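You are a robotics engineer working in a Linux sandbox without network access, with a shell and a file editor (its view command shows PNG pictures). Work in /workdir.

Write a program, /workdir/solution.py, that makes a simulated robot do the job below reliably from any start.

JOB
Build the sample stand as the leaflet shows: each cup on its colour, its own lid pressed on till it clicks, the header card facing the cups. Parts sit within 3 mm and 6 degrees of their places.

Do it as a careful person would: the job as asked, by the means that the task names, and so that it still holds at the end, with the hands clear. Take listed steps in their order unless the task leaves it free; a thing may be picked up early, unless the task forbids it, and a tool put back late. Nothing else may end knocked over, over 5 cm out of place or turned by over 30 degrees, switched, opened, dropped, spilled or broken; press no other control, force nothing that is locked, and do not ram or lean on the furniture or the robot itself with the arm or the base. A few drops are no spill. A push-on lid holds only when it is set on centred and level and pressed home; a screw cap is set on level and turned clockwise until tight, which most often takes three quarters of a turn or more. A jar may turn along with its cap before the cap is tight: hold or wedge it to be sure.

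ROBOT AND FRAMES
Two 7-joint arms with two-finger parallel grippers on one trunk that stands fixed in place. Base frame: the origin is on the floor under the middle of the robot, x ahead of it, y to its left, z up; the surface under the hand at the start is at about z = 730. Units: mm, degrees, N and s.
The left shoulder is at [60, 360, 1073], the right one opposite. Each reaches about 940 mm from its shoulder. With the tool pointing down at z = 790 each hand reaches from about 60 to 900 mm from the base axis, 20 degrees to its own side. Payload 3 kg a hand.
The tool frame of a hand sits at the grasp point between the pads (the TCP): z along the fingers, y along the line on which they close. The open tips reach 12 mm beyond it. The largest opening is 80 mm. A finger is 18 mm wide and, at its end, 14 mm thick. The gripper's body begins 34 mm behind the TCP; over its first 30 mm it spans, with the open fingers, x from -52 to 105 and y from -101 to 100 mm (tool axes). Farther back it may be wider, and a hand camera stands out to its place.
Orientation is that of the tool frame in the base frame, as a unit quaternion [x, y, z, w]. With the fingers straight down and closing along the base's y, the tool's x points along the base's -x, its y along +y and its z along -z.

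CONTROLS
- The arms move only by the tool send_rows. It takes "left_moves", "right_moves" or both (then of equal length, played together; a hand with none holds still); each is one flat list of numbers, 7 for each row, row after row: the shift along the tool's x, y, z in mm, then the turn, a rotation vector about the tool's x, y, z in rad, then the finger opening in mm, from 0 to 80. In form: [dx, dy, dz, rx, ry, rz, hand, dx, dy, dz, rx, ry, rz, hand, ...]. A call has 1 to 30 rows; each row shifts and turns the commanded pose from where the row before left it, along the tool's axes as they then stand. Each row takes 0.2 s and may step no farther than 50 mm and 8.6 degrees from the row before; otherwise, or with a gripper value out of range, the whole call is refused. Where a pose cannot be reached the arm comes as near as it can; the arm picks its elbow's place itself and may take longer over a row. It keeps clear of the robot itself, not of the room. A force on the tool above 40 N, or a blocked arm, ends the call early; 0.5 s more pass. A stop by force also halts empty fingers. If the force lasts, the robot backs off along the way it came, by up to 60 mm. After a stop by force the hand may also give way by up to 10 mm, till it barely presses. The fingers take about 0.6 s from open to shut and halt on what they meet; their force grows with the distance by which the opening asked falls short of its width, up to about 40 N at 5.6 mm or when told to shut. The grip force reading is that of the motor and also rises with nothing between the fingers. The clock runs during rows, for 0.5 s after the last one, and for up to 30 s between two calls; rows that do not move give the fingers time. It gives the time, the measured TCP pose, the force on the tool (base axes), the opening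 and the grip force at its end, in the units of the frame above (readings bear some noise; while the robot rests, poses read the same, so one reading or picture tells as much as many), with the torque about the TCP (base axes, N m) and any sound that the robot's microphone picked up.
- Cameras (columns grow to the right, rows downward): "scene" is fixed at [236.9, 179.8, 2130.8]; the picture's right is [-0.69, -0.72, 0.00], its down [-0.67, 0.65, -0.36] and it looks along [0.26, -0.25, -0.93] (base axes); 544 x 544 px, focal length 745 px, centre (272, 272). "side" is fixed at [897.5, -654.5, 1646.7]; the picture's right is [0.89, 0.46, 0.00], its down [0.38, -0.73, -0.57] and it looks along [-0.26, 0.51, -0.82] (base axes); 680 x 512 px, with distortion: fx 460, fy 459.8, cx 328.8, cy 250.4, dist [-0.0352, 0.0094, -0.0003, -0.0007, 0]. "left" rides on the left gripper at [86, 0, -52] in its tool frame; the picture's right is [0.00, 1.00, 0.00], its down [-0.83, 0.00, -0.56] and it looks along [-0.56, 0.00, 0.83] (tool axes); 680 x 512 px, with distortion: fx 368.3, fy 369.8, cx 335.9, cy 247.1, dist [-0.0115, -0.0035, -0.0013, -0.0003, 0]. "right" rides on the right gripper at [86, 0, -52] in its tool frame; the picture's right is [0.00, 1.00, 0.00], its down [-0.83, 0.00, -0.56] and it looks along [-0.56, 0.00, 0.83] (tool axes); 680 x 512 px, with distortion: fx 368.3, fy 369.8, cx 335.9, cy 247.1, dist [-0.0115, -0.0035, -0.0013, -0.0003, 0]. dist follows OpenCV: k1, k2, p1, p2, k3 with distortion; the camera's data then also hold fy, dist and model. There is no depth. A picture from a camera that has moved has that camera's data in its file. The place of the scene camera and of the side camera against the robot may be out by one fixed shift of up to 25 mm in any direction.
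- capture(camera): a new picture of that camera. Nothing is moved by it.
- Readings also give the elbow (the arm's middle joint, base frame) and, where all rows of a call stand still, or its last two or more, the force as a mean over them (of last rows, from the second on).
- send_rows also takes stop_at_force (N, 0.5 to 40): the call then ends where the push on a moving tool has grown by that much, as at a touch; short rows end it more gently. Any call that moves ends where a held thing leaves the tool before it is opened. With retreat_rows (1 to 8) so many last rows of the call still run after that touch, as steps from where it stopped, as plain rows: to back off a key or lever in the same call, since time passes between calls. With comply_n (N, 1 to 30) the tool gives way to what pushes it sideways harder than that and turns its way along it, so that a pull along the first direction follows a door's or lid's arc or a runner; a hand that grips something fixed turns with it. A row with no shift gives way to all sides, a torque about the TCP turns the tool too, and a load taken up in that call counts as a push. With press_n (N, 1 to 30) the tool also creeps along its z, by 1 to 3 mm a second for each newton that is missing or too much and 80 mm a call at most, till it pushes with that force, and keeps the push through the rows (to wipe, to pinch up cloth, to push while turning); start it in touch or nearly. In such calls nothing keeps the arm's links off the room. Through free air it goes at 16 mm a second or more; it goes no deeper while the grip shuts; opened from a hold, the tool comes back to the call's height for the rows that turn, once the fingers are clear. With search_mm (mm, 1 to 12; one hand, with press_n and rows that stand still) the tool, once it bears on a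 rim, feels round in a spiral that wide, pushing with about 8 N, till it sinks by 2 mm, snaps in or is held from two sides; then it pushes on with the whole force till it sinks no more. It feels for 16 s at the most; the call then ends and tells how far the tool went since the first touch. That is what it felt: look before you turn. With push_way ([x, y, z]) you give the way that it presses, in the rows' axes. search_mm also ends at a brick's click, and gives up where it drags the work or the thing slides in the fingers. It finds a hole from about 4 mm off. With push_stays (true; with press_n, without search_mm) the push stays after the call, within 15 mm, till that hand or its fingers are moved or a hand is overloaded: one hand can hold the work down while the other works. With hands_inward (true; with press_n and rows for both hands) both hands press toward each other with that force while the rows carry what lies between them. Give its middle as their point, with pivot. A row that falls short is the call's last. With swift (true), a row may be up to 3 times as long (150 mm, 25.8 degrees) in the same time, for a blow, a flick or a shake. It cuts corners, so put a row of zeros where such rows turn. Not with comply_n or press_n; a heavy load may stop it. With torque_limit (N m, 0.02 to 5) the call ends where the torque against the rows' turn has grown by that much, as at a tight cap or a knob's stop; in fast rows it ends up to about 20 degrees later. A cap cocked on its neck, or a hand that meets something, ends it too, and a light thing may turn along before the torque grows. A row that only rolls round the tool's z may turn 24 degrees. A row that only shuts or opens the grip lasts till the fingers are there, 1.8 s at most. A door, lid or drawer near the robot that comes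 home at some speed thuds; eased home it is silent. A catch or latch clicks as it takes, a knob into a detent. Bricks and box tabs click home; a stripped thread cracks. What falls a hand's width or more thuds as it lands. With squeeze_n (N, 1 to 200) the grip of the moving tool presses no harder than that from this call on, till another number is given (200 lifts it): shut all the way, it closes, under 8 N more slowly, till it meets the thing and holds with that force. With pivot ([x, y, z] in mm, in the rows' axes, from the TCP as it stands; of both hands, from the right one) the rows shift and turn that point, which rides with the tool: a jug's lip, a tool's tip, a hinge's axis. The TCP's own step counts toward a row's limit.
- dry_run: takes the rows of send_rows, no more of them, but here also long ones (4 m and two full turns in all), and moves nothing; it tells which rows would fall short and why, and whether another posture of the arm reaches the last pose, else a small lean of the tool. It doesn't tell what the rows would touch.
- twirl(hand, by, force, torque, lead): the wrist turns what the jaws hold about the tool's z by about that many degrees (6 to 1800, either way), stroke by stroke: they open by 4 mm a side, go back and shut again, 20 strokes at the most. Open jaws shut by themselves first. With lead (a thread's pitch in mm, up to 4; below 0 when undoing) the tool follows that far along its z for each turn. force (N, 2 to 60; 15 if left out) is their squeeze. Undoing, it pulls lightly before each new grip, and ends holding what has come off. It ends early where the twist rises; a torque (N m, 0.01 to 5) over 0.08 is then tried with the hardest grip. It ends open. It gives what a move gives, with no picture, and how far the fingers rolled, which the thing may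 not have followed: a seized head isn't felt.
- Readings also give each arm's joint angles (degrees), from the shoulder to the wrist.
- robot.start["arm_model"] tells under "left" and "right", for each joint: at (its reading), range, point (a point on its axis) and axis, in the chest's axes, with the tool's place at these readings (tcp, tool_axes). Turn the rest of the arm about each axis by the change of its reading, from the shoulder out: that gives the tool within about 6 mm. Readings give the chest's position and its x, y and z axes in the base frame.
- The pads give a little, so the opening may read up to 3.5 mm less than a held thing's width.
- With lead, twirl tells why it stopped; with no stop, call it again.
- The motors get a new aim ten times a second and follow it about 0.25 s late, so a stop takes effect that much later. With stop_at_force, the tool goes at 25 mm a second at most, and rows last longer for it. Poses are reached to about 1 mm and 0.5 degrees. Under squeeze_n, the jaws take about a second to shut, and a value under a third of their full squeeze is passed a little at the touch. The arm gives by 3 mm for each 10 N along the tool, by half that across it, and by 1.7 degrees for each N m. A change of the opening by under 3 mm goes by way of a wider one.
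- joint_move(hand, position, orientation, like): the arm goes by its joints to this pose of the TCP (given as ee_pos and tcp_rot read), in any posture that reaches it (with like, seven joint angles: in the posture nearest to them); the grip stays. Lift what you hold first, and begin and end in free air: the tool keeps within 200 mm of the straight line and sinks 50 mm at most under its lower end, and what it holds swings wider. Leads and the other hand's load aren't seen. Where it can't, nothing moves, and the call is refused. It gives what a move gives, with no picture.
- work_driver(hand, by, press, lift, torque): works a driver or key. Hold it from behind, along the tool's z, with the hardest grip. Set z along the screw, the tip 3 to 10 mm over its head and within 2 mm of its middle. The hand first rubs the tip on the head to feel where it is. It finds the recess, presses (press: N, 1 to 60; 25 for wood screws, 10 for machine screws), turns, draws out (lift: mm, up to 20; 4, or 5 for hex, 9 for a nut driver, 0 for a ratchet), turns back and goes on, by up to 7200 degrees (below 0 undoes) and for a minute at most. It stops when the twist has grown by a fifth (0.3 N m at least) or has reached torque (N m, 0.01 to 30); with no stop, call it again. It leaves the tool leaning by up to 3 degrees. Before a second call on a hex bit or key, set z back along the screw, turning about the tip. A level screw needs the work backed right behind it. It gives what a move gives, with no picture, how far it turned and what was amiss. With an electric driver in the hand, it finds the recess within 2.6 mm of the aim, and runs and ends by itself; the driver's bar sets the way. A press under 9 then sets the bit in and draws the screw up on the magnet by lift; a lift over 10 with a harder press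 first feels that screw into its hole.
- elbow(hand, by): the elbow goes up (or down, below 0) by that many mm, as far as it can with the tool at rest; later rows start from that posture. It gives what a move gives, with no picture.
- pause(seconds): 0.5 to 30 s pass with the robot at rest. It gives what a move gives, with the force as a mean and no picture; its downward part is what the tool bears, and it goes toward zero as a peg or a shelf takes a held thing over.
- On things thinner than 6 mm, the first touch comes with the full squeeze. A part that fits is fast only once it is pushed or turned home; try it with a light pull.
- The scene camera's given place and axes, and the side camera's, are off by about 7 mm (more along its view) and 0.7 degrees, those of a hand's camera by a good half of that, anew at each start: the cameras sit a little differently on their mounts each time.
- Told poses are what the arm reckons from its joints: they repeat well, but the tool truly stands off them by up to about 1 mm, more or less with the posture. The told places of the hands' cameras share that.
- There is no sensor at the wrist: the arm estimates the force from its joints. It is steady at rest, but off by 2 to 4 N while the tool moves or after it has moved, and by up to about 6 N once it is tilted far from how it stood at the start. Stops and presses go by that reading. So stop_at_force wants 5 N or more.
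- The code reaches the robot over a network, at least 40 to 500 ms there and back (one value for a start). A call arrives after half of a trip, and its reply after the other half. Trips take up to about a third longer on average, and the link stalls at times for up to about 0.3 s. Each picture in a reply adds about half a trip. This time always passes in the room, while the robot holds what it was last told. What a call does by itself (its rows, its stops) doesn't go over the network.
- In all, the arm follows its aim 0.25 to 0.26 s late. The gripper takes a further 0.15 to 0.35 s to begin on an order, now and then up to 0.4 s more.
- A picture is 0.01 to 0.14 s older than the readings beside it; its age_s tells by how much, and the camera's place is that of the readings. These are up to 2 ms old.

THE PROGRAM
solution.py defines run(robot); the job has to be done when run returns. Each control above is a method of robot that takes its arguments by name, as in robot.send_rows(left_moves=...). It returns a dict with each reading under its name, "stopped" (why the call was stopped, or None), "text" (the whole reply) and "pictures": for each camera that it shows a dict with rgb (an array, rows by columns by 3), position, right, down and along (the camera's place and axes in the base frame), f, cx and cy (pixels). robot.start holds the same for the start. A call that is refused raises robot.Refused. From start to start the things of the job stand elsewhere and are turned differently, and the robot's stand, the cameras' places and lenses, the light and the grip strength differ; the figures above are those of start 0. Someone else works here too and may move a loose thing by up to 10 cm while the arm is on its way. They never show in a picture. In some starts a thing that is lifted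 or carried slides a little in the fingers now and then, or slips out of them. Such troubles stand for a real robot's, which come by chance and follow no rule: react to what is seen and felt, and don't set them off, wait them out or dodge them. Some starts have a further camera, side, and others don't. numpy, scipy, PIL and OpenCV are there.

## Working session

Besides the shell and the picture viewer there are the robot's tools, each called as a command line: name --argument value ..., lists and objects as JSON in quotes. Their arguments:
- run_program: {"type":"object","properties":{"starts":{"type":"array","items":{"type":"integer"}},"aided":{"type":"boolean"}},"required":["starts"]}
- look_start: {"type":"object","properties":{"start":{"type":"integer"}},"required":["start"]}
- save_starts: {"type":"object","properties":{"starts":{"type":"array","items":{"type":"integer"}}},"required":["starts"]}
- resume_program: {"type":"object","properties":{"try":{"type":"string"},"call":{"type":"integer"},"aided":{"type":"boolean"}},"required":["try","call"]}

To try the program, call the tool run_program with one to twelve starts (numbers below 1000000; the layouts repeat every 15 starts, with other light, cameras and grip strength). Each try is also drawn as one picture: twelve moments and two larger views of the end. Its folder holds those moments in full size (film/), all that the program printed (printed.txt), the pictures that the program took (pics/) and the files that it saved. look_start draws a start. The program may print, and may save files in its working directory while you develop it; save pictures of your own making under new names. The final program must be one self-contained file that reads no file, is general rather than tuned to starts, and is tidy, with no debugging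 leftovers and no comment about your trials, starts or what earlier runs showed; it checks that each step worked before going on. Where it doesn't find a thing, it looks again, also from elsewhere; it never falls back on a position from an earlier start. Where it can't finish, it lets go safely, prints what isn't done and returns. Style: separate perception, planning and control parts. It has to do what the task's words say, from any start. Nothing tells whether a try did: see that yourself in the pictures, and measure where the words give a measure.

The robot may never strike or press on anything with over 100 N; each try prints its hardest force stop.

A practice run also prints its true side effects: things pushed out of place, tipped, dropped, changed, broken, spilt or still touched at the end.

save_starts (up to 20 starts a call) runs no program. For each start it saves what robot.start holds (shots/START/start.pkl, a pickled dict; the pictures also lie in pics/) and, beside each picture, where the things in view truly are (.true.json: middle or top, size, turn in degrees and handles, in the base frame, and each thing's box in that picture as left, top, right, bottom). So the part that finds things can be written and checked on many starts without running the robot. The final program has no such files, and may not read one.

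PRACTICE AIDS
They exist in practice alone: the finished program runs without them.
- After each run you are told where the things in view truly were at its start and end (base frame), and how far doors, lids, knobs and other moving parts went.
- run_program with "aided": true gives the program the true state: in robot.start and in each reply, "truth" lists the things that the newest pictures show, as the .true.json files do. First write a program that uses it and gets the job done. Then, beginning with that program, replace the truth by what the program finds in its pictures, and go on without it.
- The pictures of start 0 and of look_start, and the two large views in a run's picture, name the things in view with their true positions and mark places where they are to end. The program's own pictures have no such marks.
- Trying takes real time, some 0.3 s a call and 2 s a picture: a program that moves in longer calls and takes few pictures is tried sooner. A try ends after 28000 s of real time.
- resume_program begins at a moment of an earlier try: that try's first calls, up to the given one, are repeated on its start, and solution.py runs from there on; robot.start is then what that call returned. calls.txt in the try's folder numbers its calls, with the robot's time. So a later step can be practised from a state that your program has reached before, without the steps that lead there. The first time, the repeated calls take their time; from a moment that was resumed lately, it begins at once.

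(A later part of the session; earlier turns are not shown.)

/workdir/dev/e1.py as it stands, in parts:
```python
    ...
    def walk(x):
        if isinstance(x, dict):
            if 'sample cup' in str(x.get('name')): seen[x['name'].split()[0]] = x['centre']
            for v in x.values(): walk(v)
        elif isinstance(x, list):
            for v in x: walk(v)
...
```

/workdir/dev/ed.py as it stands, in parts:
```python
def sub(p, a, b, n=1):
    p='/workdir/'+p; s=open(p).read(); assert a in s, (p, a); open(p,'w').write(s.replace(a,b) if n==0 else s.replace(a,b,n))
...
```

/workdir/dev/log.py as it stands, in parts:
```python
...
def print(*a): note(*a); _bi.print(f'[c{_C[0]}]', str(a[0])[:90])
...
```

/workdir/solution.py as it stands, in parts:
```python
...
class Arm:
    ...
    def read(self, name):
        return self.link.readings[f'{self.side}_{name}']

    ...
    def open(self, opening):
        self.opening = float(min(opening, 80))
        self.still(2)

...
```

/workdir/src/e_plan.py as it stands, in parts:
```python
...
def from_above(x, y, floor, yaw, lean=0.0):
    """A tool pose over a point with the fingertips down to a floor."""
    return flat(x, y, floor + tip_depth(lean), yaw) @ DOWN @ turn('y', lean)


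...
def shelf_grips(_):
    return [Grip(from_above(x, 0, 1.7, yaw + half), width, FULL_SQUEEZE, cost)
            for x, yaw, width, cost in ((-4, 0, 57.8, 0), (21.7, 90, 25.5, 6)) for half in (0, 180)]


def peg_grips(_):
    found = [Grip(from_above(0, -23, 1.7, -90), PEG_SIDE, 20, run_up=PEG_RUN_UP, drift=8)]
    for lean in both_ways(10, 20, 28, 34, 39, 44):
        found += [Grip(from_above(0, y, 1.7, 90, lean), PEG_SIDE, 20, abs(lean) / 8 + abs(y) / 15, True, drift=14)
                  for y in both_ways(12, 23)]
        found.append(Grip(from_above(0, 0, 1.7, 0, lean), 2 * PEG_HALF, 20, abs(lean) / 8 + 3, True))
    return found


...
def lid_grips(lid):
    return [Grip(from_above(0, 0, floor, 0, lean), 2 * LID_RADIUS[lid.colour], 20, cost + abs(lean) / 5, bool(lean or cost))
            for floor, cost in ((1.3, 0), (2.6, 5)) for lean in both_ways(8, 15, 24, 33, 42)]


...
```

```bash
cd /workdir/dev; python3 - <<'EOF'
from ed import *
sub('src/e_plan.py',"from_above(x, 0, 1.7, yaw + half)","from_above(x, 0, 2.1, yaw + half)")
sub('src/e_plan.py',"from_above(0, -23, 1.7, -90)","from_above(0, -23, 2.1, -90)")
sub('src/e_plan.py',"from_above(0, y, 1.7, 90, lean)","from_above(0, y, 2.1, 90, lean)")
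sub('src/e_plan.py',"from_above(0, 0, 1.7, 0, lean)","from_above(0, 0, 2.1, 0, lean)")
sub('src/e_plan.py',"((1.3, 0), (2.6, 5))","((1.7, 0), (2.8, 5))")
EOF
./build.sh; cd ..; awk 'length>120 {print FILENAME":"FNR": "$0}' src/*.py; python3 - <<'EOF'
import ast,re,collections
src=open('/workdir/solution.py').read(); t=ast.parse(src)
words=collections.Counter(re.findall(r'[A-Za-z_][A-Za-z_0-9]*',src))
for n in ast.walk(t):
    if isinstance(n,(ast.FunctionDef,ast.ClassDef)) and words[n.name]<2: print('unused',n.name)
for n in t.body:
    if isinstance(n,ast.Assign):
        for m in ast.walk(n.targets[0]):
            if isinstance(m,ast.Name) and words[m.id]<2: print('unused const',m.id)
    if isinstance(n,(ast.Import,ast.ImportFrom)):
        for a in n.names:
            if words[a.asname or a.name]<2: print('unused import',a.name)
EOF
sed -n 1,30p src/a_geom.py; sed -n 1,40p src/c_vision.py
```

```text
src/d_detect.py:145:     found = [(0.0, None) if hint is None else examine(thing, flat(*hint[:2, 3], level + thing.shape.stand, yaw_of(hint)),
src/d_detect.py:209:         return poses @ shift(*self.thing.centre) @ np.array([twist(move) for move in moves]) @ shift(*-self.thing.centre)
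src/d_detect.py:261:     return max((confirm(thing, pose, pictures, others, SEATED) for pose in (goal, start)), key=lambda fit: fit.agreement)
src/d_detect.py:286:         slid = max((fit_from(hand @ shift(x) @ held) for x in range(-drift, drift + 1, 2)), key=lambda fit: fit.agreement)
src/d_detect.py:292:         slides = lattice(np.arange(-6, 6.1, 0.75), np.arange(-4, 30, 0.6), [0]) @ [np.cross(hand[:3, 1], down), down, UP]
src/d_detect.py:316:                 cells[open_cells[inside & (np.linalg.norm(points - picture.eye, axis=1) < lookup(sight, pixels))]] = False
src/d_detect.py:329:                 sight[picture.silhouette([(thing.shape, thing.pose)])] = np.linalg.norm(thing.middle - picture.eye) + behind
src/d_detect.py:332:         sight[(stats[labels, cv2.CC_STAT_AREA] < 0.04 * sight.size) | picture.silhouette([(picture.fingers, picture.hand)])] = 0
src/d_detect.py:341:         wide = ndimage.binary_opening(ndimage.maximum_filter1d(heights > 0, 6, axis=0), np.ones((1, 32))) & (heights > 0)
src/e_plan.py:81:         return np.maximum(reach - reach_margin(self.side, tools), 0) + np.maximum(np.abs(roll(self.side, tools)) - spin, 0)
src/e_plan.py:123:         cells, steps = ((xy / RELIEF_CELL).round().astype(int) @ stride for xy in (places - self.origin[:2], offsets[:, :2]))
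src/e_plan.py:137:         start, goal = ((index % len(steps), np.abs(xs - steps[index, 0]).argmin(), np.abs(ys - steps[index, 1]).argmin())
src/e_plan.py:182:     shank = np.vstack([surface(span(10), (y - 10, y), (z, z), 5) for y, z in ((17, -10), (20, -15), (23.5, -20), (27, -26))])
src/e_plan.py:223:         found += [Grip(flat(0, 0, 38, yaw) @ DOWN @ turn('y', lean) @ shift(z=-11), width, 30, cost + abs(lean) / 6, True)
src/e_plan.py:252:     return [Grip(from_above(0, 0, floor, 0, lean), 2 * LID_RADIUS[lid.colour], 20, cost + abs(lean) / 5, bool(lean or cost))
src/e_plan.py:334:                    self.room((body + rise[::2]).reshape(-1, 3), [thing, *ignore]) - 4, body[:, 2].min() - self.level - 4)
src/e_plan.py:437:         return Relief(self.things, self.surroundings).low_route(Course(side, start, goal, start_roll, True), points, clearances)
src/e_plan.py:446:                 room = np.minimum(room, other.shape.distance(apply(inverse(other.pose), spots + [0, 0, height - 8])) - height / 2)
src/e_plan.py:504:         return self.plans(thing, [(spot @ symmetry, 0) for spot in spots[:3] for symmetry in symmetries(thing)], rough=True)
src/g_job.py:457:                 if hold.thing is thing and (places := self.planner.placings(hold.arm.side, hold.grip, thing, targets, ignore)):
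unused __post_init__
unused __str__
unused __len__
"""Builds the cup sample stand: uprights, shelf, pegs, cups, lids and header card.

Units are mm, degrees, N and s. A pose is a 4 x 4 matrix in the robot's base frame.
"""
import itertools
import re
from collections import Counter
from contextlib import suppress
from dataclasses import dataclass, replace
from functools import cached_property

import cv2
import numpy as np
from scipy import ndimage, sparse
from scipy.spatial.transform import Rotation


# ======================================================================================
# Geometry
# ======================================================================================

UP = np.array([0.0, 0.0, 1.0])


def shift(x=0.0, y=0.0, z=0.0):
    pose = np.eye(4)
    pose[:3, 3] = x, y, z
    return pose



# ======================================================================================
# Perception: pictures, and fitting shapes to their edges
# ======================================================================================

FIXED = 1e-3

# Ranges of log(red / green), log(blue / green) and log(brightness), each less that of the table's mat.
TINTS = {
    'mat': ((-0.06, 0.055), (-0.07, 0.055), (-1.3, 0.5)),
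    'shaded mat': ((-0.08, 0.10), (-0.09, 0.08), (-1.3, 0.5)),
    'side table': ((0.19, 0.27), (-0.085, -0.01), (-0.5, 0.7)),
    'wood': ((0.29, 0.70), (-0.50, -0.13), (-1.7, 1.0)),
    'shelf': ((0.16, 0.36), (-0.26, -0.03), (0.1, 1.3)),
    'peg': ((0.20, 0.64), (-0.14, 0.12), (-1.7, 0.1)),
    'paper': ((0.09, 0.27), (-0.03, 0.14), (-1.0, 1.3)),
    'pale': ((0.09, 0.27), (-0.10, 0.06), (-0.5, 1.3)),
    'teal': ((-0.40, -0.06), (0.03, 0.30), (-2.0, -0.3)),
    'yellow': ((0.15, 0.60), (-2.00, -0.48), (-1.7, 1.3)),
    'green': ((-1.00, -0.16), (-0.80, -0.11), (-2.0, 0.8)),
    'red': ((0.70, 2.00), (-0.35, 0.25), (-2.0, 0.8)),
    'blue': ((-1.00, -0.08), (0.33, 1.20), (-2.0, 0.8)),
    'black': ((0.02, 0.27), (0.03, 0.26), (-3.0, -0.2)),
    'ink': ((-0.15, 0.27), (-0.15, 0.30), (-3.5, -1.05)),
}
BIT = {tint: 1 << index for index, tint in enumerate(TINTS)}
BIT['table'] = BIT['shaded mat'] | BIT['side table']


class Camera:
    """What is known of one hand's camera."""

    def __init__(self):
        self.mounts = []
        self.correction = np.eye(4)
        self.table_tint = None

    @property
    def told_mount(self):
        return twist(np.median(self.mounts, axis=0))
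```

```bash
cd /workdir; ls; wc -l src/*.py; awk 'length>120 {print FILENAME": "FNR": "length}' src/*.py
```

```text
__pycache__
dev
pics
runs
shots
solution.py
src
src_v1
src_v2
src_v3
src_v4
src_v5
src_v6
start0
   268 src/a_geom.py
   218 src/b_parts.py
   343 src/c_vision.py
   358 src/d_detect.py
   550 src/e_plan.py
   178 src/f_control.py
   509 src/g_job.py
   177 src/h_steps.py
  2601 total
src/d_detect.py: 145: 121
src/d_detect.py: 209: 121
src/d_detect.py: 261: 121
src/d_detect.py: 286: 122
src/d_detect.py: 292: 121
src/d_detect.py: 316: 122
src/d_detect.py: 329: 124
src/d_detect.py: 332: 128
src/d_detect.py: 341: 121
src/e_plan.py: 81: 123
src/e_plan.py: 123: 125
src/e_plan.py: 137: 121
src/e_plan.py: 182: 125
src/e_plan.py: 223: 122
src/e_plan.py: 252: 124
src/e_plan.py: 334: 121
src/e_plan.py: 437: 128
src/e_plan.py: 446: 130
src/e_plan.py: 504: 124
src/g_job.py: 457: 127
```

```bash
cd /workdir; cat -n src/d_detect.py
```

```text
     1	
     2	
     3	# ======================================================================================
     4	# Perception: finding the parts
     5	# ======================================================================================
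     6	
     7	WORK_AREA = np.array([[270, -640], [1000, 640]])
     8	RELIEF_CELL = 4.0
     9	ON_TABLE = (4, 4, FIXED, FIXED, FIXED, 5)
    10	STANDING = (3, 3, 0.4, FIXED, FIXED, 3)
    11	STAND_AT_REST = (1, 1, 0.4, 0.03, 0.03, 0.2)
    12	PLAY = (0.8, 0.8, FIXED, FIXED, FIXED, 0.3)
    13	SIDE_PLAY = (0.8, FIXED, FIXED, FIXED, FIXED, FIXED)
    14	SEATED = (1.5, 1.5, 0.5, 0.6, 0.6, 1)
    15	PINCHED = (0.5, 0.3, 3, 0.5, 3, 0.5)
    16	HANGING = (1, 0.6, 3, 1.5, 3, FIXED)
    17	TUMBLED = (4, 4, 4, 8, 8, 8)
    18	
    19	
    20	def learn_table_tint(camera, pictures, level):
    21	    """The mat is the commonest colour in the middle of the table."""
    22	    spots = lattice(range(370, 830, 12), range(-400, 400, 12), [level])
    23	    hues = []
    24	    for picture in pictures:
    25	        pixels, inside = picture.project(spots)
    26	        hues.append(sample(picture.hues, pixels[inside]))
    27	    hues = np.vstack(hues)
    28	    tint = np.median(hues, axis=0)
    29	    for width in (0.12, 0.06, 0.04):
    30	        tint = np.median(hues[np.abs(hues - tint)[:, :2].max(1) < width], axis=0)
    31	    camera.table_tint = tint
    32	
    33	
    34	def paint_match(picture, shape, poses, blind, occlusion=False):
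    35	    """For each pose and each of the shape's patches: the shares of its spots that are seen with the
    36	    right and with a wrong colour."""
    37	    poses = np.asarray(poses)
    38	    right, wrong = [], []
    39	    for tint, spots, wanted in shape.patches:
    40	        if occlusion:
    41	            spots = spots[shape.faces(spots, apply(inverse(poses[0]), picture.eye))]
    42	        pixels, seen = picture.project(spots @ poses[:, :3, :3].transpose(0, 2, 1) + poses[:, None, :3, 3])
    43	        seen &= ~lookup(blind, pixels)
    44	        agrees = (lookup(picture.tints, pixels) & BIT[tint] > 0) == wanted
    45	        right.append((seen & agrees).sum(1) / max(len(spots), 3))
    46	        wrong.append((seen & ~agrees).sum(1) / max(len(spots), 3))
    47	    return np.transpose(right), np.transpose(wrong)
    48	
    49	
    50	def paint_score(picture, shape, poses, blind, occlusion=False):
    51	    right, wrong = paint_match(picture, shape, poses, blind, occlusion)
    52	    return (right - wrong).mean(1)
    53	
    54	
    55	def blobs(picture, tint, blind, level):
    56	    """The middles and areas, on a level plane, of the picture's patches of one tint."""
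    57	    mask = ((picture.tints & BIT[tint] > 0) & ~blind).astype(np.uint8)
    58	    mask = cv2.morphologyEx(mask, cv2.MORPH_OPEN, np.ones((3, 3), np.uint8))
    59	    mask = cv2.morphologyEx(mask, cv2.MORPH_CLOSE, np.ones((3, 3), np.uint8))
    60	    for contour in cv2.findContours(mask, cv2.RETR_LIST, cv2.CHAIN_APPROX_SIMPLE)[0]:
    61	        if cv2.contourArea(contour) > 70:
    62	            moments = cv2.moments(cv2.convexHull(picture.on_level(contour, level)[:, :2].astype(np.float32)))
    63	            middle = np.array([moments['m10'], moments['m01']]) / max(moments['m00'], 1.0)
    64	            if np.all((middle > WORK_AREA[0]) & (middle < WORK_AREA[1])):
    65	                yield middle, moments['m00']
    66	
    67	
    68	def guesses(thing, views, level):
    69	    """The poses on the table at which patches of colour suggest the thing, the likeliest first."""
    70	    shape, found = thing.shape, []
    71	    turns = np.array([turn('z', yaw) for yaw in np.arange(0, max(shape.period, 1), min(15, 350 / thing.radius))])
    72	    for picture, blind in views:
    73	        patches = {}
    74	        for tint, point, area in shape.marks:
    75	            if (tint, point[2]) not in patches:
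    76	                patches[tint, point[2]] = list(blobs(picture, tint, blind, level + point[2]))
    77	            for middle, size in patches[tint, point[2]]:
    78	                if 0.35 < size / area < 2.6:
    79	                    poses = shift(*middle, level) @ turns @ shift(*-point[:2])
    80	                    scores = paint_score(picture, shape, poses, blind)
    81	                    found.append((scores.max(), poses[scores.argmax()]))
    82	    rated = []
    83	    for _, pose in sorted(found, key=lambda guess: -guess[0])[:70]:
    84	        rated.append((sum(max(0.0, paint_score(p, shape, [pose], blind)[0]) ** 2 for p, blind in views), pose))
    85	    kept = []
    86	    for _, pose in sorted(rated, key=lambda guess: -guess[0]):
    87	        if all(gap(pose, other)[0] > 18 or (shape.period == 360 and gap(pose, other)[1] > 90) for other in kept):
    88	            kept.append(pose)
    89	    return kept
    90	
    91	
    92	def centre_on_paint(thing, pose, views):
    93	    """Moves a pose over the table to where the thing's colours agree best with the pictures."""
    94	    views = [(p, blind) for p, blind in views if paint_match(p, thing.shape, [pose], blind)[0].mean() > 0.2]
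    95	    for step in (4.0, 1.5):
    96	        yaws = np.arange(-2, 3) * min(3 * step, 60 * step / thing.radius) if thing.shape.period else [0]
    97	        moves = sorted(lattice(step * np.arange(-2, 3), step * np.arange(-2, 3), yaws), key=np.linalg.norm)
    98	        poses = [pose @ flat(x, y, 0, yaw) for x, y, yaw in moves]
    99	        scores = np.zeros(len(poses))
   100	        for picture, blind in views:
   101	            scores += np.maximum(paint_score(picture, thing.shape, poses, blind, True), 0) ** 2
   102	        pose = poses[scores.argmax()]
   103	    return pose
   104	
   105	
   106	def support(thing, pose, picture, blind, others):
   107	    """From 0 to 1: how well a picture bears out this pose, by colours and by edges."""
   108	    right, wrong = (shares[0] for shares in paint_match(picture, thing.shape, [pose], blind, True))
   109	    seen = right + wrong
   110	    outline = Outline(picture, thing.shape, pose, others)
   111	    if seen.mean() < 0.3 or len(outline) < 20:
   112	        return 0.0
   113	    colours = right[seen > 0.2] / seen[seen > 0.2]
   114	    edges = outline.match(pose, 2.5).hit.mean()
   115	    colours = (colours.mean() + np.quantile(colours, thing.shape.doubtful)) / 2
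   116	    return seen.mean() * np.clip((colours - 0.6) / 0.35, 0, 1) * np.clip((edges - 0.35) / 0.5, 0, 1)
   117	
   118	
   119	def known(things, itself=None):
   120	    return [(t.shape, t.pose) for t in things if t is not itself and t.pose is not None]
   121	
   122	
   123	def views_of(pictures, others):
   124	    """Each picture with the pixels that the fingers or other things take up."""
   125	    return [(picture, picture.silhouette([(picture.fingers, picture.hand), *others])) for picture in pictures]
   126	
   127	
   128	def leans(shape, pose):
   129	    return [pose @ turn('x', angle) for angle in np.arange(-4, 5) * shape.slack / 2] if shape.slack else [pose]
   130	
   131	
   132	def examine(thing, pose, views, others):
   133	    """Fits a rough pose on the table to the nearest views. Returns their support and the pose."""
   134	    views = [(p, blind) for p, blind in views if paint_score(p, thing.shape, [pose], blind, True)[0] > 0.15]
   135	    views = sorted(views, key=lambda view: np.linalg.norm(view[0].eye - pose[:3, 3]))[:4]
   136	    pictures = [picture for picture, _ in views]
   137	    pose = snap(thing.shape, leans(thing.shape, pose), pictures, grid(4.8, 0.8), others)
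   138	    pose = refine(thing.shape, pose, pictures, ON_TABLE, others, (3.5, 3, 2.5, 2)).pose
   139	    return sum(support(thing, pose, p, blind, others) for p, blind in views), pose
   140	
   141	
   142	def find(thing, pictures, others, level, hint=None):
   143	    """The support of the pose on the table that the pictures bear out best, and that pose."""
   144	    views = views_of(pictures, others)
   145	    found = [(0.0, None) if hint is None else examine(thing, flat(*hint[:2, 3], level + thing.shape.stand, yaw_of(hint)),
   146	                                                      views, others)]
   147	    for count, pose in enumerate(guesses(thing, views, level + thing.shape.stand)[:14]):
   148	        if count < 4 or max(backing for backing, _ in found) < 0.5:
   149	            found.append(examine(thing, centre_on_paint(thing, pose, views), views, others))
   150	    return max(found, key=lambda entry: entry[0])
   151	
   152	
   153	class Search:
   154	    """Looks for a thing that may have fallen over, or onto others."""
   155	
   156	    def __init__(self, thing, pictures, others, surroundings):
   157	        self.thing, self.others, self.origin = thing, others, surroundings.origin
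   158	        self.views, self.floor = views_of(pictures, []), surroundings.relief(others)
   159	        tints, spots, normals = zip(*thing.shape.coats)
   160	        self.bits = np.repeat([BIT[tint] for tint in tints], list(map(len, spots)))
   161	        self.spots, self.normals = np.vstack(spots), np.vstack(normals)
   162	        self.random = np.random.default_rng(0)
   163	
   164	    def in_the_open(self, points):
   165	        points = points - self.origin
   166	        return points[..., 2] > lookup(self.floor, points[..., 1::-1] / RELIEF_CELL)
   167	
   168	    def places(self):
   169	        """The points on which each of the thing's colours falls in many pictures, the likeliest first."""
   170	        points = lattice(*(range(lo, hi, 8) for lo, hi in WORK_AREA.T), self.origin[2] + np.arange(4, 120, 8))
   171	        points, bits = points[self.in_the_open(points)], np.unique(self.bits)
   172	        votes, looks = np.zeros((len(bits), len(points))), np.zeros(len(points))
   173	        for picture, blind in self.views:
   174	            pixels, seen = picture.project(points)
   175	            seen &= ~lookup(blind, pixels)
   176	            looks += seen
   177	            for bit, row in zip(bits, votes):
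   178	                row += seen * lookup(cv2.blur((picture.tints & bit > 0).astype(np.float32), (9, 9)), pixels)
   179	        shares, found = votes.prod(0) ** (1 / len(bits)) / (looks + 5), []
   180	        while len(found) < 8 and shares.max() > 0.1:
   181	            found.append(points[shares.argmax()])
   182	            shares[np.linalg.norm(points - found[-1], axis=1) < self.thing.radius + 15] = 0
   183	        return found
   184	
   185	    def nearest_views(self, place):
   186	        views = [(p, blind) for p, blind in self.views for pixel, inside in [p.project(place)]
   187	                 if inside and not lookup(blind, pixel) and not p.covered(place[None], self.others)[0]]
   188	        return sorted(views, key=lambda view: np.linalg.norm(view[0].eye - place))[:6]
   189	
   190	    def coat_scores(self, views, poses):
   191	        """From 0 to 1 for each pose: how well the views show the thing's colours there."""
   192	        axes = poses[:, :3, :3].transpose(0, 2, 1)
   193	        points, normals = poses[:, None, :3, 3] + self.spots @ axes, self.normals @ axes
   194	        in_the_open, scores = self.in_the_open(points), []
   195	        for picture, blind in views:
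   196	            rays = picture.eye - points
   197	            rays /= np.linalg.norm(rays, axis=-1, keepdims=True)
   198	            pixels, seen = picture.project(points)
   199	            seen &= in_the_open & ((normals * (rays - 0.45 * normals)).sum(-1) >= 0) & ~lookup(blind, pixels)
   200	            right = lookup(picture.tints, pixels) & self.bits > 0
   201	            scores.append(np.maximum((seen * (2 * right - 1)).sum(1) / (seen.sum(1) + 10), 0))
   202	        above_table = (points[..., 2] > self.origin[2] - 1).mean(1)
   203	        upright_enough = poses[:, 2, 2] >= np.cos(np.radians(self.thing.shape.greatest_tilt))
   204	        return np.mean(scores, axis=0) * above_table ** 2 * upright_enough
   205	
   206	    def scattered(self, poses, shifts, turns):
   207	        """The poses, shifted and turned about the thing's middle by chance: by about so many mm and degrees."""
   208	        moves = self.random.normal(0, [shifts] * 3 + [turns] * 3, (len(poses), 6))
   209	        return poses @ shift(*self.thing.centre) @ np.array([twist(move) for move in moves]) @ shift(*-self.thing.centre)
   210	
   211	    def rough_pose(self, place, views):
   212	        """Breeds poses near a place from those that fit the colours best."""
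   213	        radius = self.thing.radius
   214	        poses = self.scattered([shift(*place - self.thing.centre)] * 2500, radius / 3, 90)
   215	        for scatter in np.geomspace(20, 1, 14):
   216	            best = poses[np.argsort(-self.coat_scores(views, poses))[:50]]
   217	            poses = np.r_[best, self.scattered(np.repeat(best, 9, axis=0), radius * scatter / 80, scatter)]
   218	        return poses[0]
   219	
   220	    def rate(self, pose):
   221	        """Fits a rough pose to the edges. Returns how well edges and colours bear it out, and the fitted pose."""
   222	        views = self.nearest_views(apply(pose, self.thing.centre))
   223	        if len(views) < 2:
   224	            return 0.0, pose
   225	        for reaches in ((12, 10, 8, 6, 5), (5, 3.5, 2.5, 2, 2)):
   226	            fit = refine(self.thing.shape, pose, [picture for picture, _ in views], TUMBLED, self.others, reaches)
   227	            pose = fit.pose
   228	        return fit.agreement * self.coat_scores(views, pose[None])[0], pose
   229	
   230	    def find(self):
   231	        """The rating of the pose that the pictures bear out best, and that pose."""
   232	        found, centre = [(0.0, None)], shift(*self.thing.centre)
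   233	        for place in self.places():
   234	            if len(views := self.nearest_views(place)) > 1:
   235	                pose = self.rough_pose(place, views)
   236	                found += map(self.rate, (pose, pose @ centre @ turn('x', 180) @ inverse(centre)))
   237	        best = max(found, key=lambda entry: entry[0])
   238	        for scatter in np.geomspace(15, 2, 20) if best[0] else ():
   239	            best = max(best, self.rate(self.scattered([best[1]], 1.5, scatter)[0]), key=lambda entry: entry[0])
   240	        return best
   241	
   242	
   243	def at_rest(shape, pose, level):
   244	    """A fitted pose, set flat if it nearly is so on the table. A round thing's y is made level."""
   245	    if tilt_of(pose) < 7 and abs(pose[2, 3] - level) < 3:
   246	        return flat(*pose[:2, 3], level, yaw_of(pose))
   247	    return pose if shape.period else pose @ turn('z', np.degrees(np.arctan2(pose[2, 1], pose[2, 0])))
   248	
   249	
   250	def confirm(thing, pose, pictures, others, spread):
   251	    """Fits a pose that is known to a few mm to close pictures."""
   252	    fits = [refine(thing.shape, start, pictures, spread, others)
   253	            for start in (pose, snap(thing.shape, leans(thing.shape, pose), pictures, grid(2.4, 0.4), others))]
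   254	    return max(fits, key=lambda fit: fit.agreement)
   255	
   256	
   257	def fit_on_way(thing, goal, way_out, pictures, others):
   258	    """Fits a part that is in its seat or somewhere on its way in."""
   259	    stops = [shift(*share * way_out) @ goal for share in np.linspace(0, 1, 8)]
   260	    start = snap(thing.shape, stops, pictures, grid(3, 0.75, np.eye(3)), others)
   261	    return max((confirm(thing, pose, pictures, others, SEATED) for pose in (goal, start)), key=lambda fit: fit.agreement)
   262	
   263	
   264	def follow(stand, picture, others):
   265	    """Fits the stand to a close picture. A push at one end may have shifted and turned it."""
   266	    fit = confirm(stand, stand.pose, [picture], others, STAND_AT_REST)
   267	    if not fit.good(0.85):
   268	        pivot = shift(*picture.hand[:3, 3])
   269	        turns = [pivot @ turn('z', yaw) @ inverse(pivot) @ stand.pose for yaw in np.arange(-4, 4.1, 0.5)]
   270	        start = snap(stand.shape, turns, [picture], grid(12, 0.75), others)
   271	        pushed = refine(stand.shape, start, [picture], STAND_AT_REST, others)
   272	        if pushed.good(fit.agreement + 0.05):
   273	            fit = pushed
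   274	    return fit
   275	
   276	
   277	def fit_in_hand(shape, held, picture, others, spread, drift):
   278	    """The pose in the tool frame of a shape between the fingers, where it may have slid or swung.
   279	    From the first, it may sit off by the drift along the tool's x."""
   280	    def fit_from(start):
   281	        return refine(shape, start, [picture], spread, others, (8, 6, 4, 3, 2, 2), hand)
   282	
   283	    hand = picture.hand
   284	    fit = fit_from(hand @ held)
   285	    if drift:
   286	        slid = max((fit_from(hand @ shift(x) @ held) for x in range(-drift, drift + 1, 2)), key=lambda fit: fit.agreement)
   287	        if slid.good(fit.agreement + 0.02 + 6 / (slid.points + 1)):
   288	            fit = slid
   289	    if not fit.good(0.7, 0):
   290	        down = hand[2, 1] * hand[:3, 1] - UP
   291	        swings = [hand @ turn('y', angle) @ held for angle in sorted(range(-48, 49, 3), key=abs)]
   292	        slides = lattice(np.arange(-6, 6.1, 0.75), np.arange(-4, 30, 0.6), [0]) @ [np.cross(hand[:3, 1], down), down, UP]
   293	        slid = fit_from(snap(shape, swings, [picture], slides, others))
   294	        if slid.good(fit.agreement + 0.1):
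   295	            fit = slid
   296	    return Fit(inverse(hand) @ fit.pose, fit.agreement, fit.points)
   297	
   298	
   299	class Surroundings:
   300	    """All that stands about besides the parts (leaflet, wall, the neighbours' things), as a height map.
   301	    Space is free where a picture shows the bare table or a part behind it."""
   302	
   303	    CELL = 2 * RELIEF_CELL
   304	
   305	    def __init__(self, pictures, things, level):
   306	        self.origin = np.array([200.0, -760.0, level])
   307	        count = np.array([112, 190, 42])
   308	        floor = self.origin + self.CELL * lattice(range(count[0]), range(count[1]), [0])
   309	        filled = np.ones((count[2], len(floor)), bool)
   310	        for picture in pictures:
   311	            sight = self._free_sight(picture, things)
   312	            for layer, cells in enumerate(filled):
   313	                open_cells = np.flatnonzero(cells)
   314	                points = floor[open_cells] + [0, 0, layer * self.CELL]
   315	                pixels, inside = picture.project(points)
   316	                cells[open_cells[inside & (np.linalg.norm(points - picture.eye, axis=1) < lookup(sight, pixels))]] = False
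   317	        self.heights = self.CELL * np.cumprod(filled, axis=0).sum(0).reshape(count[:2])
   318	        self._limit_heights()
   319	        solid = self.CELL * np.arange(count[2]) < self.heights[..., None]
   320	        self.room = self.CELL * (ndimage.distance_transform_edt(~solid) - 0.5)
   321	
   322	    @staticmethod
   323	    def _free_sight(picture, things):
   324	        """For each pixel, how far its ray is known to meet none of the surroundings."""
   325	        sight = np.where(picture.tints & (BIT['mat'] | BIT['side table']) > 0, 750, 0).astype(np.float32)
   326	        for thing in things:
   327	            if thing.pose is not None:
   328	                behind = 40 if thing.kind == 'card' else thing.radius + 20
   329	                sight[picture.silhouette([(thing.shape, thing.pose)])] = np.linalg.norm(thing.middle - picture.eye) + behind
   330	        sight = cv2.erode(cv2.dilate(sight, np.ones((3, 3))), np.ones((7, 7)))
   331	        _, labels, stats, _ = cv2.connectedComponentsWithStats((sight > 0).astype(np.uint8))
   332	        sight[(stats[labels, cv2.CC_STAT_AREA] < 0.04 * sight.size) | picture.silhouette([(picture.fingers, picture.hand)])] = 0
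   333	        return sight
   334	
   335	    def _limit_heights(self):
   336	        """The pictures only bound the heights. Wide things are leaflets that lean back to the wall; the rest is low."""
   337	        free = ndimage.binary_opening(self.heights == 0, np.ones((2, 2)))
   338	        rows = np.arange(len(free))[:, None]
   339	        front = np.maximum.accumulate(np.where(free, rows, -1), axis=0)
   340	        heights = np.where((front >= 0) & ndimage.binary_opening(self.heights > 0, np.ones((2, 2))), self.heights, 0.0)
   341	        wide = ndimage.binary_opening(ndimage.maximum_filter1d(heights > 0, 6, axis=0), np.ones((1, 32))) & (heights > 0)
   342	        ramp = 1.8 * self.CELL * np.cumsum(np.maximum.accumulate(wide, axis=0), axis=0) - 10
   343	        self.heights = np.where(ramp > 0, ramp, np.minimum(heights, 72))
   344	        self.heights[np.flatnonzero(free.sum(1) > 20).max():] = np.inf
   345	
   346	    def relief(self, pairs):
   347	        """The height of the surroundings and of (shape, pose) pairs over each small square of the table."""
   348	        heights = np.kron(np.minimum(self.heights, 400), np.ones((2, 2)))
   349	        for shape, pose in pairs:
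   350	            for body, _ in shape.solids:
   351	                corners = apply(pose, body.corners) - self.origin
   352	                outline = cv2.convexHull((corners[:, 1::-1] / RELIEF_CELL).round().astype(np.int32))
   353	                heights = np.maximum(heights, cv2.fillConvexPoly(np.zeros_like(heights), outline, corners[:, 2].max()))
   354	        return heights
   355	
   356	    def distance(self, points):
   357	        cells = (points - self.origin) / self.CELL
   358	        return ndimage.map_coordinates(self.room, cells.T, order=1, mode='nearest')
```

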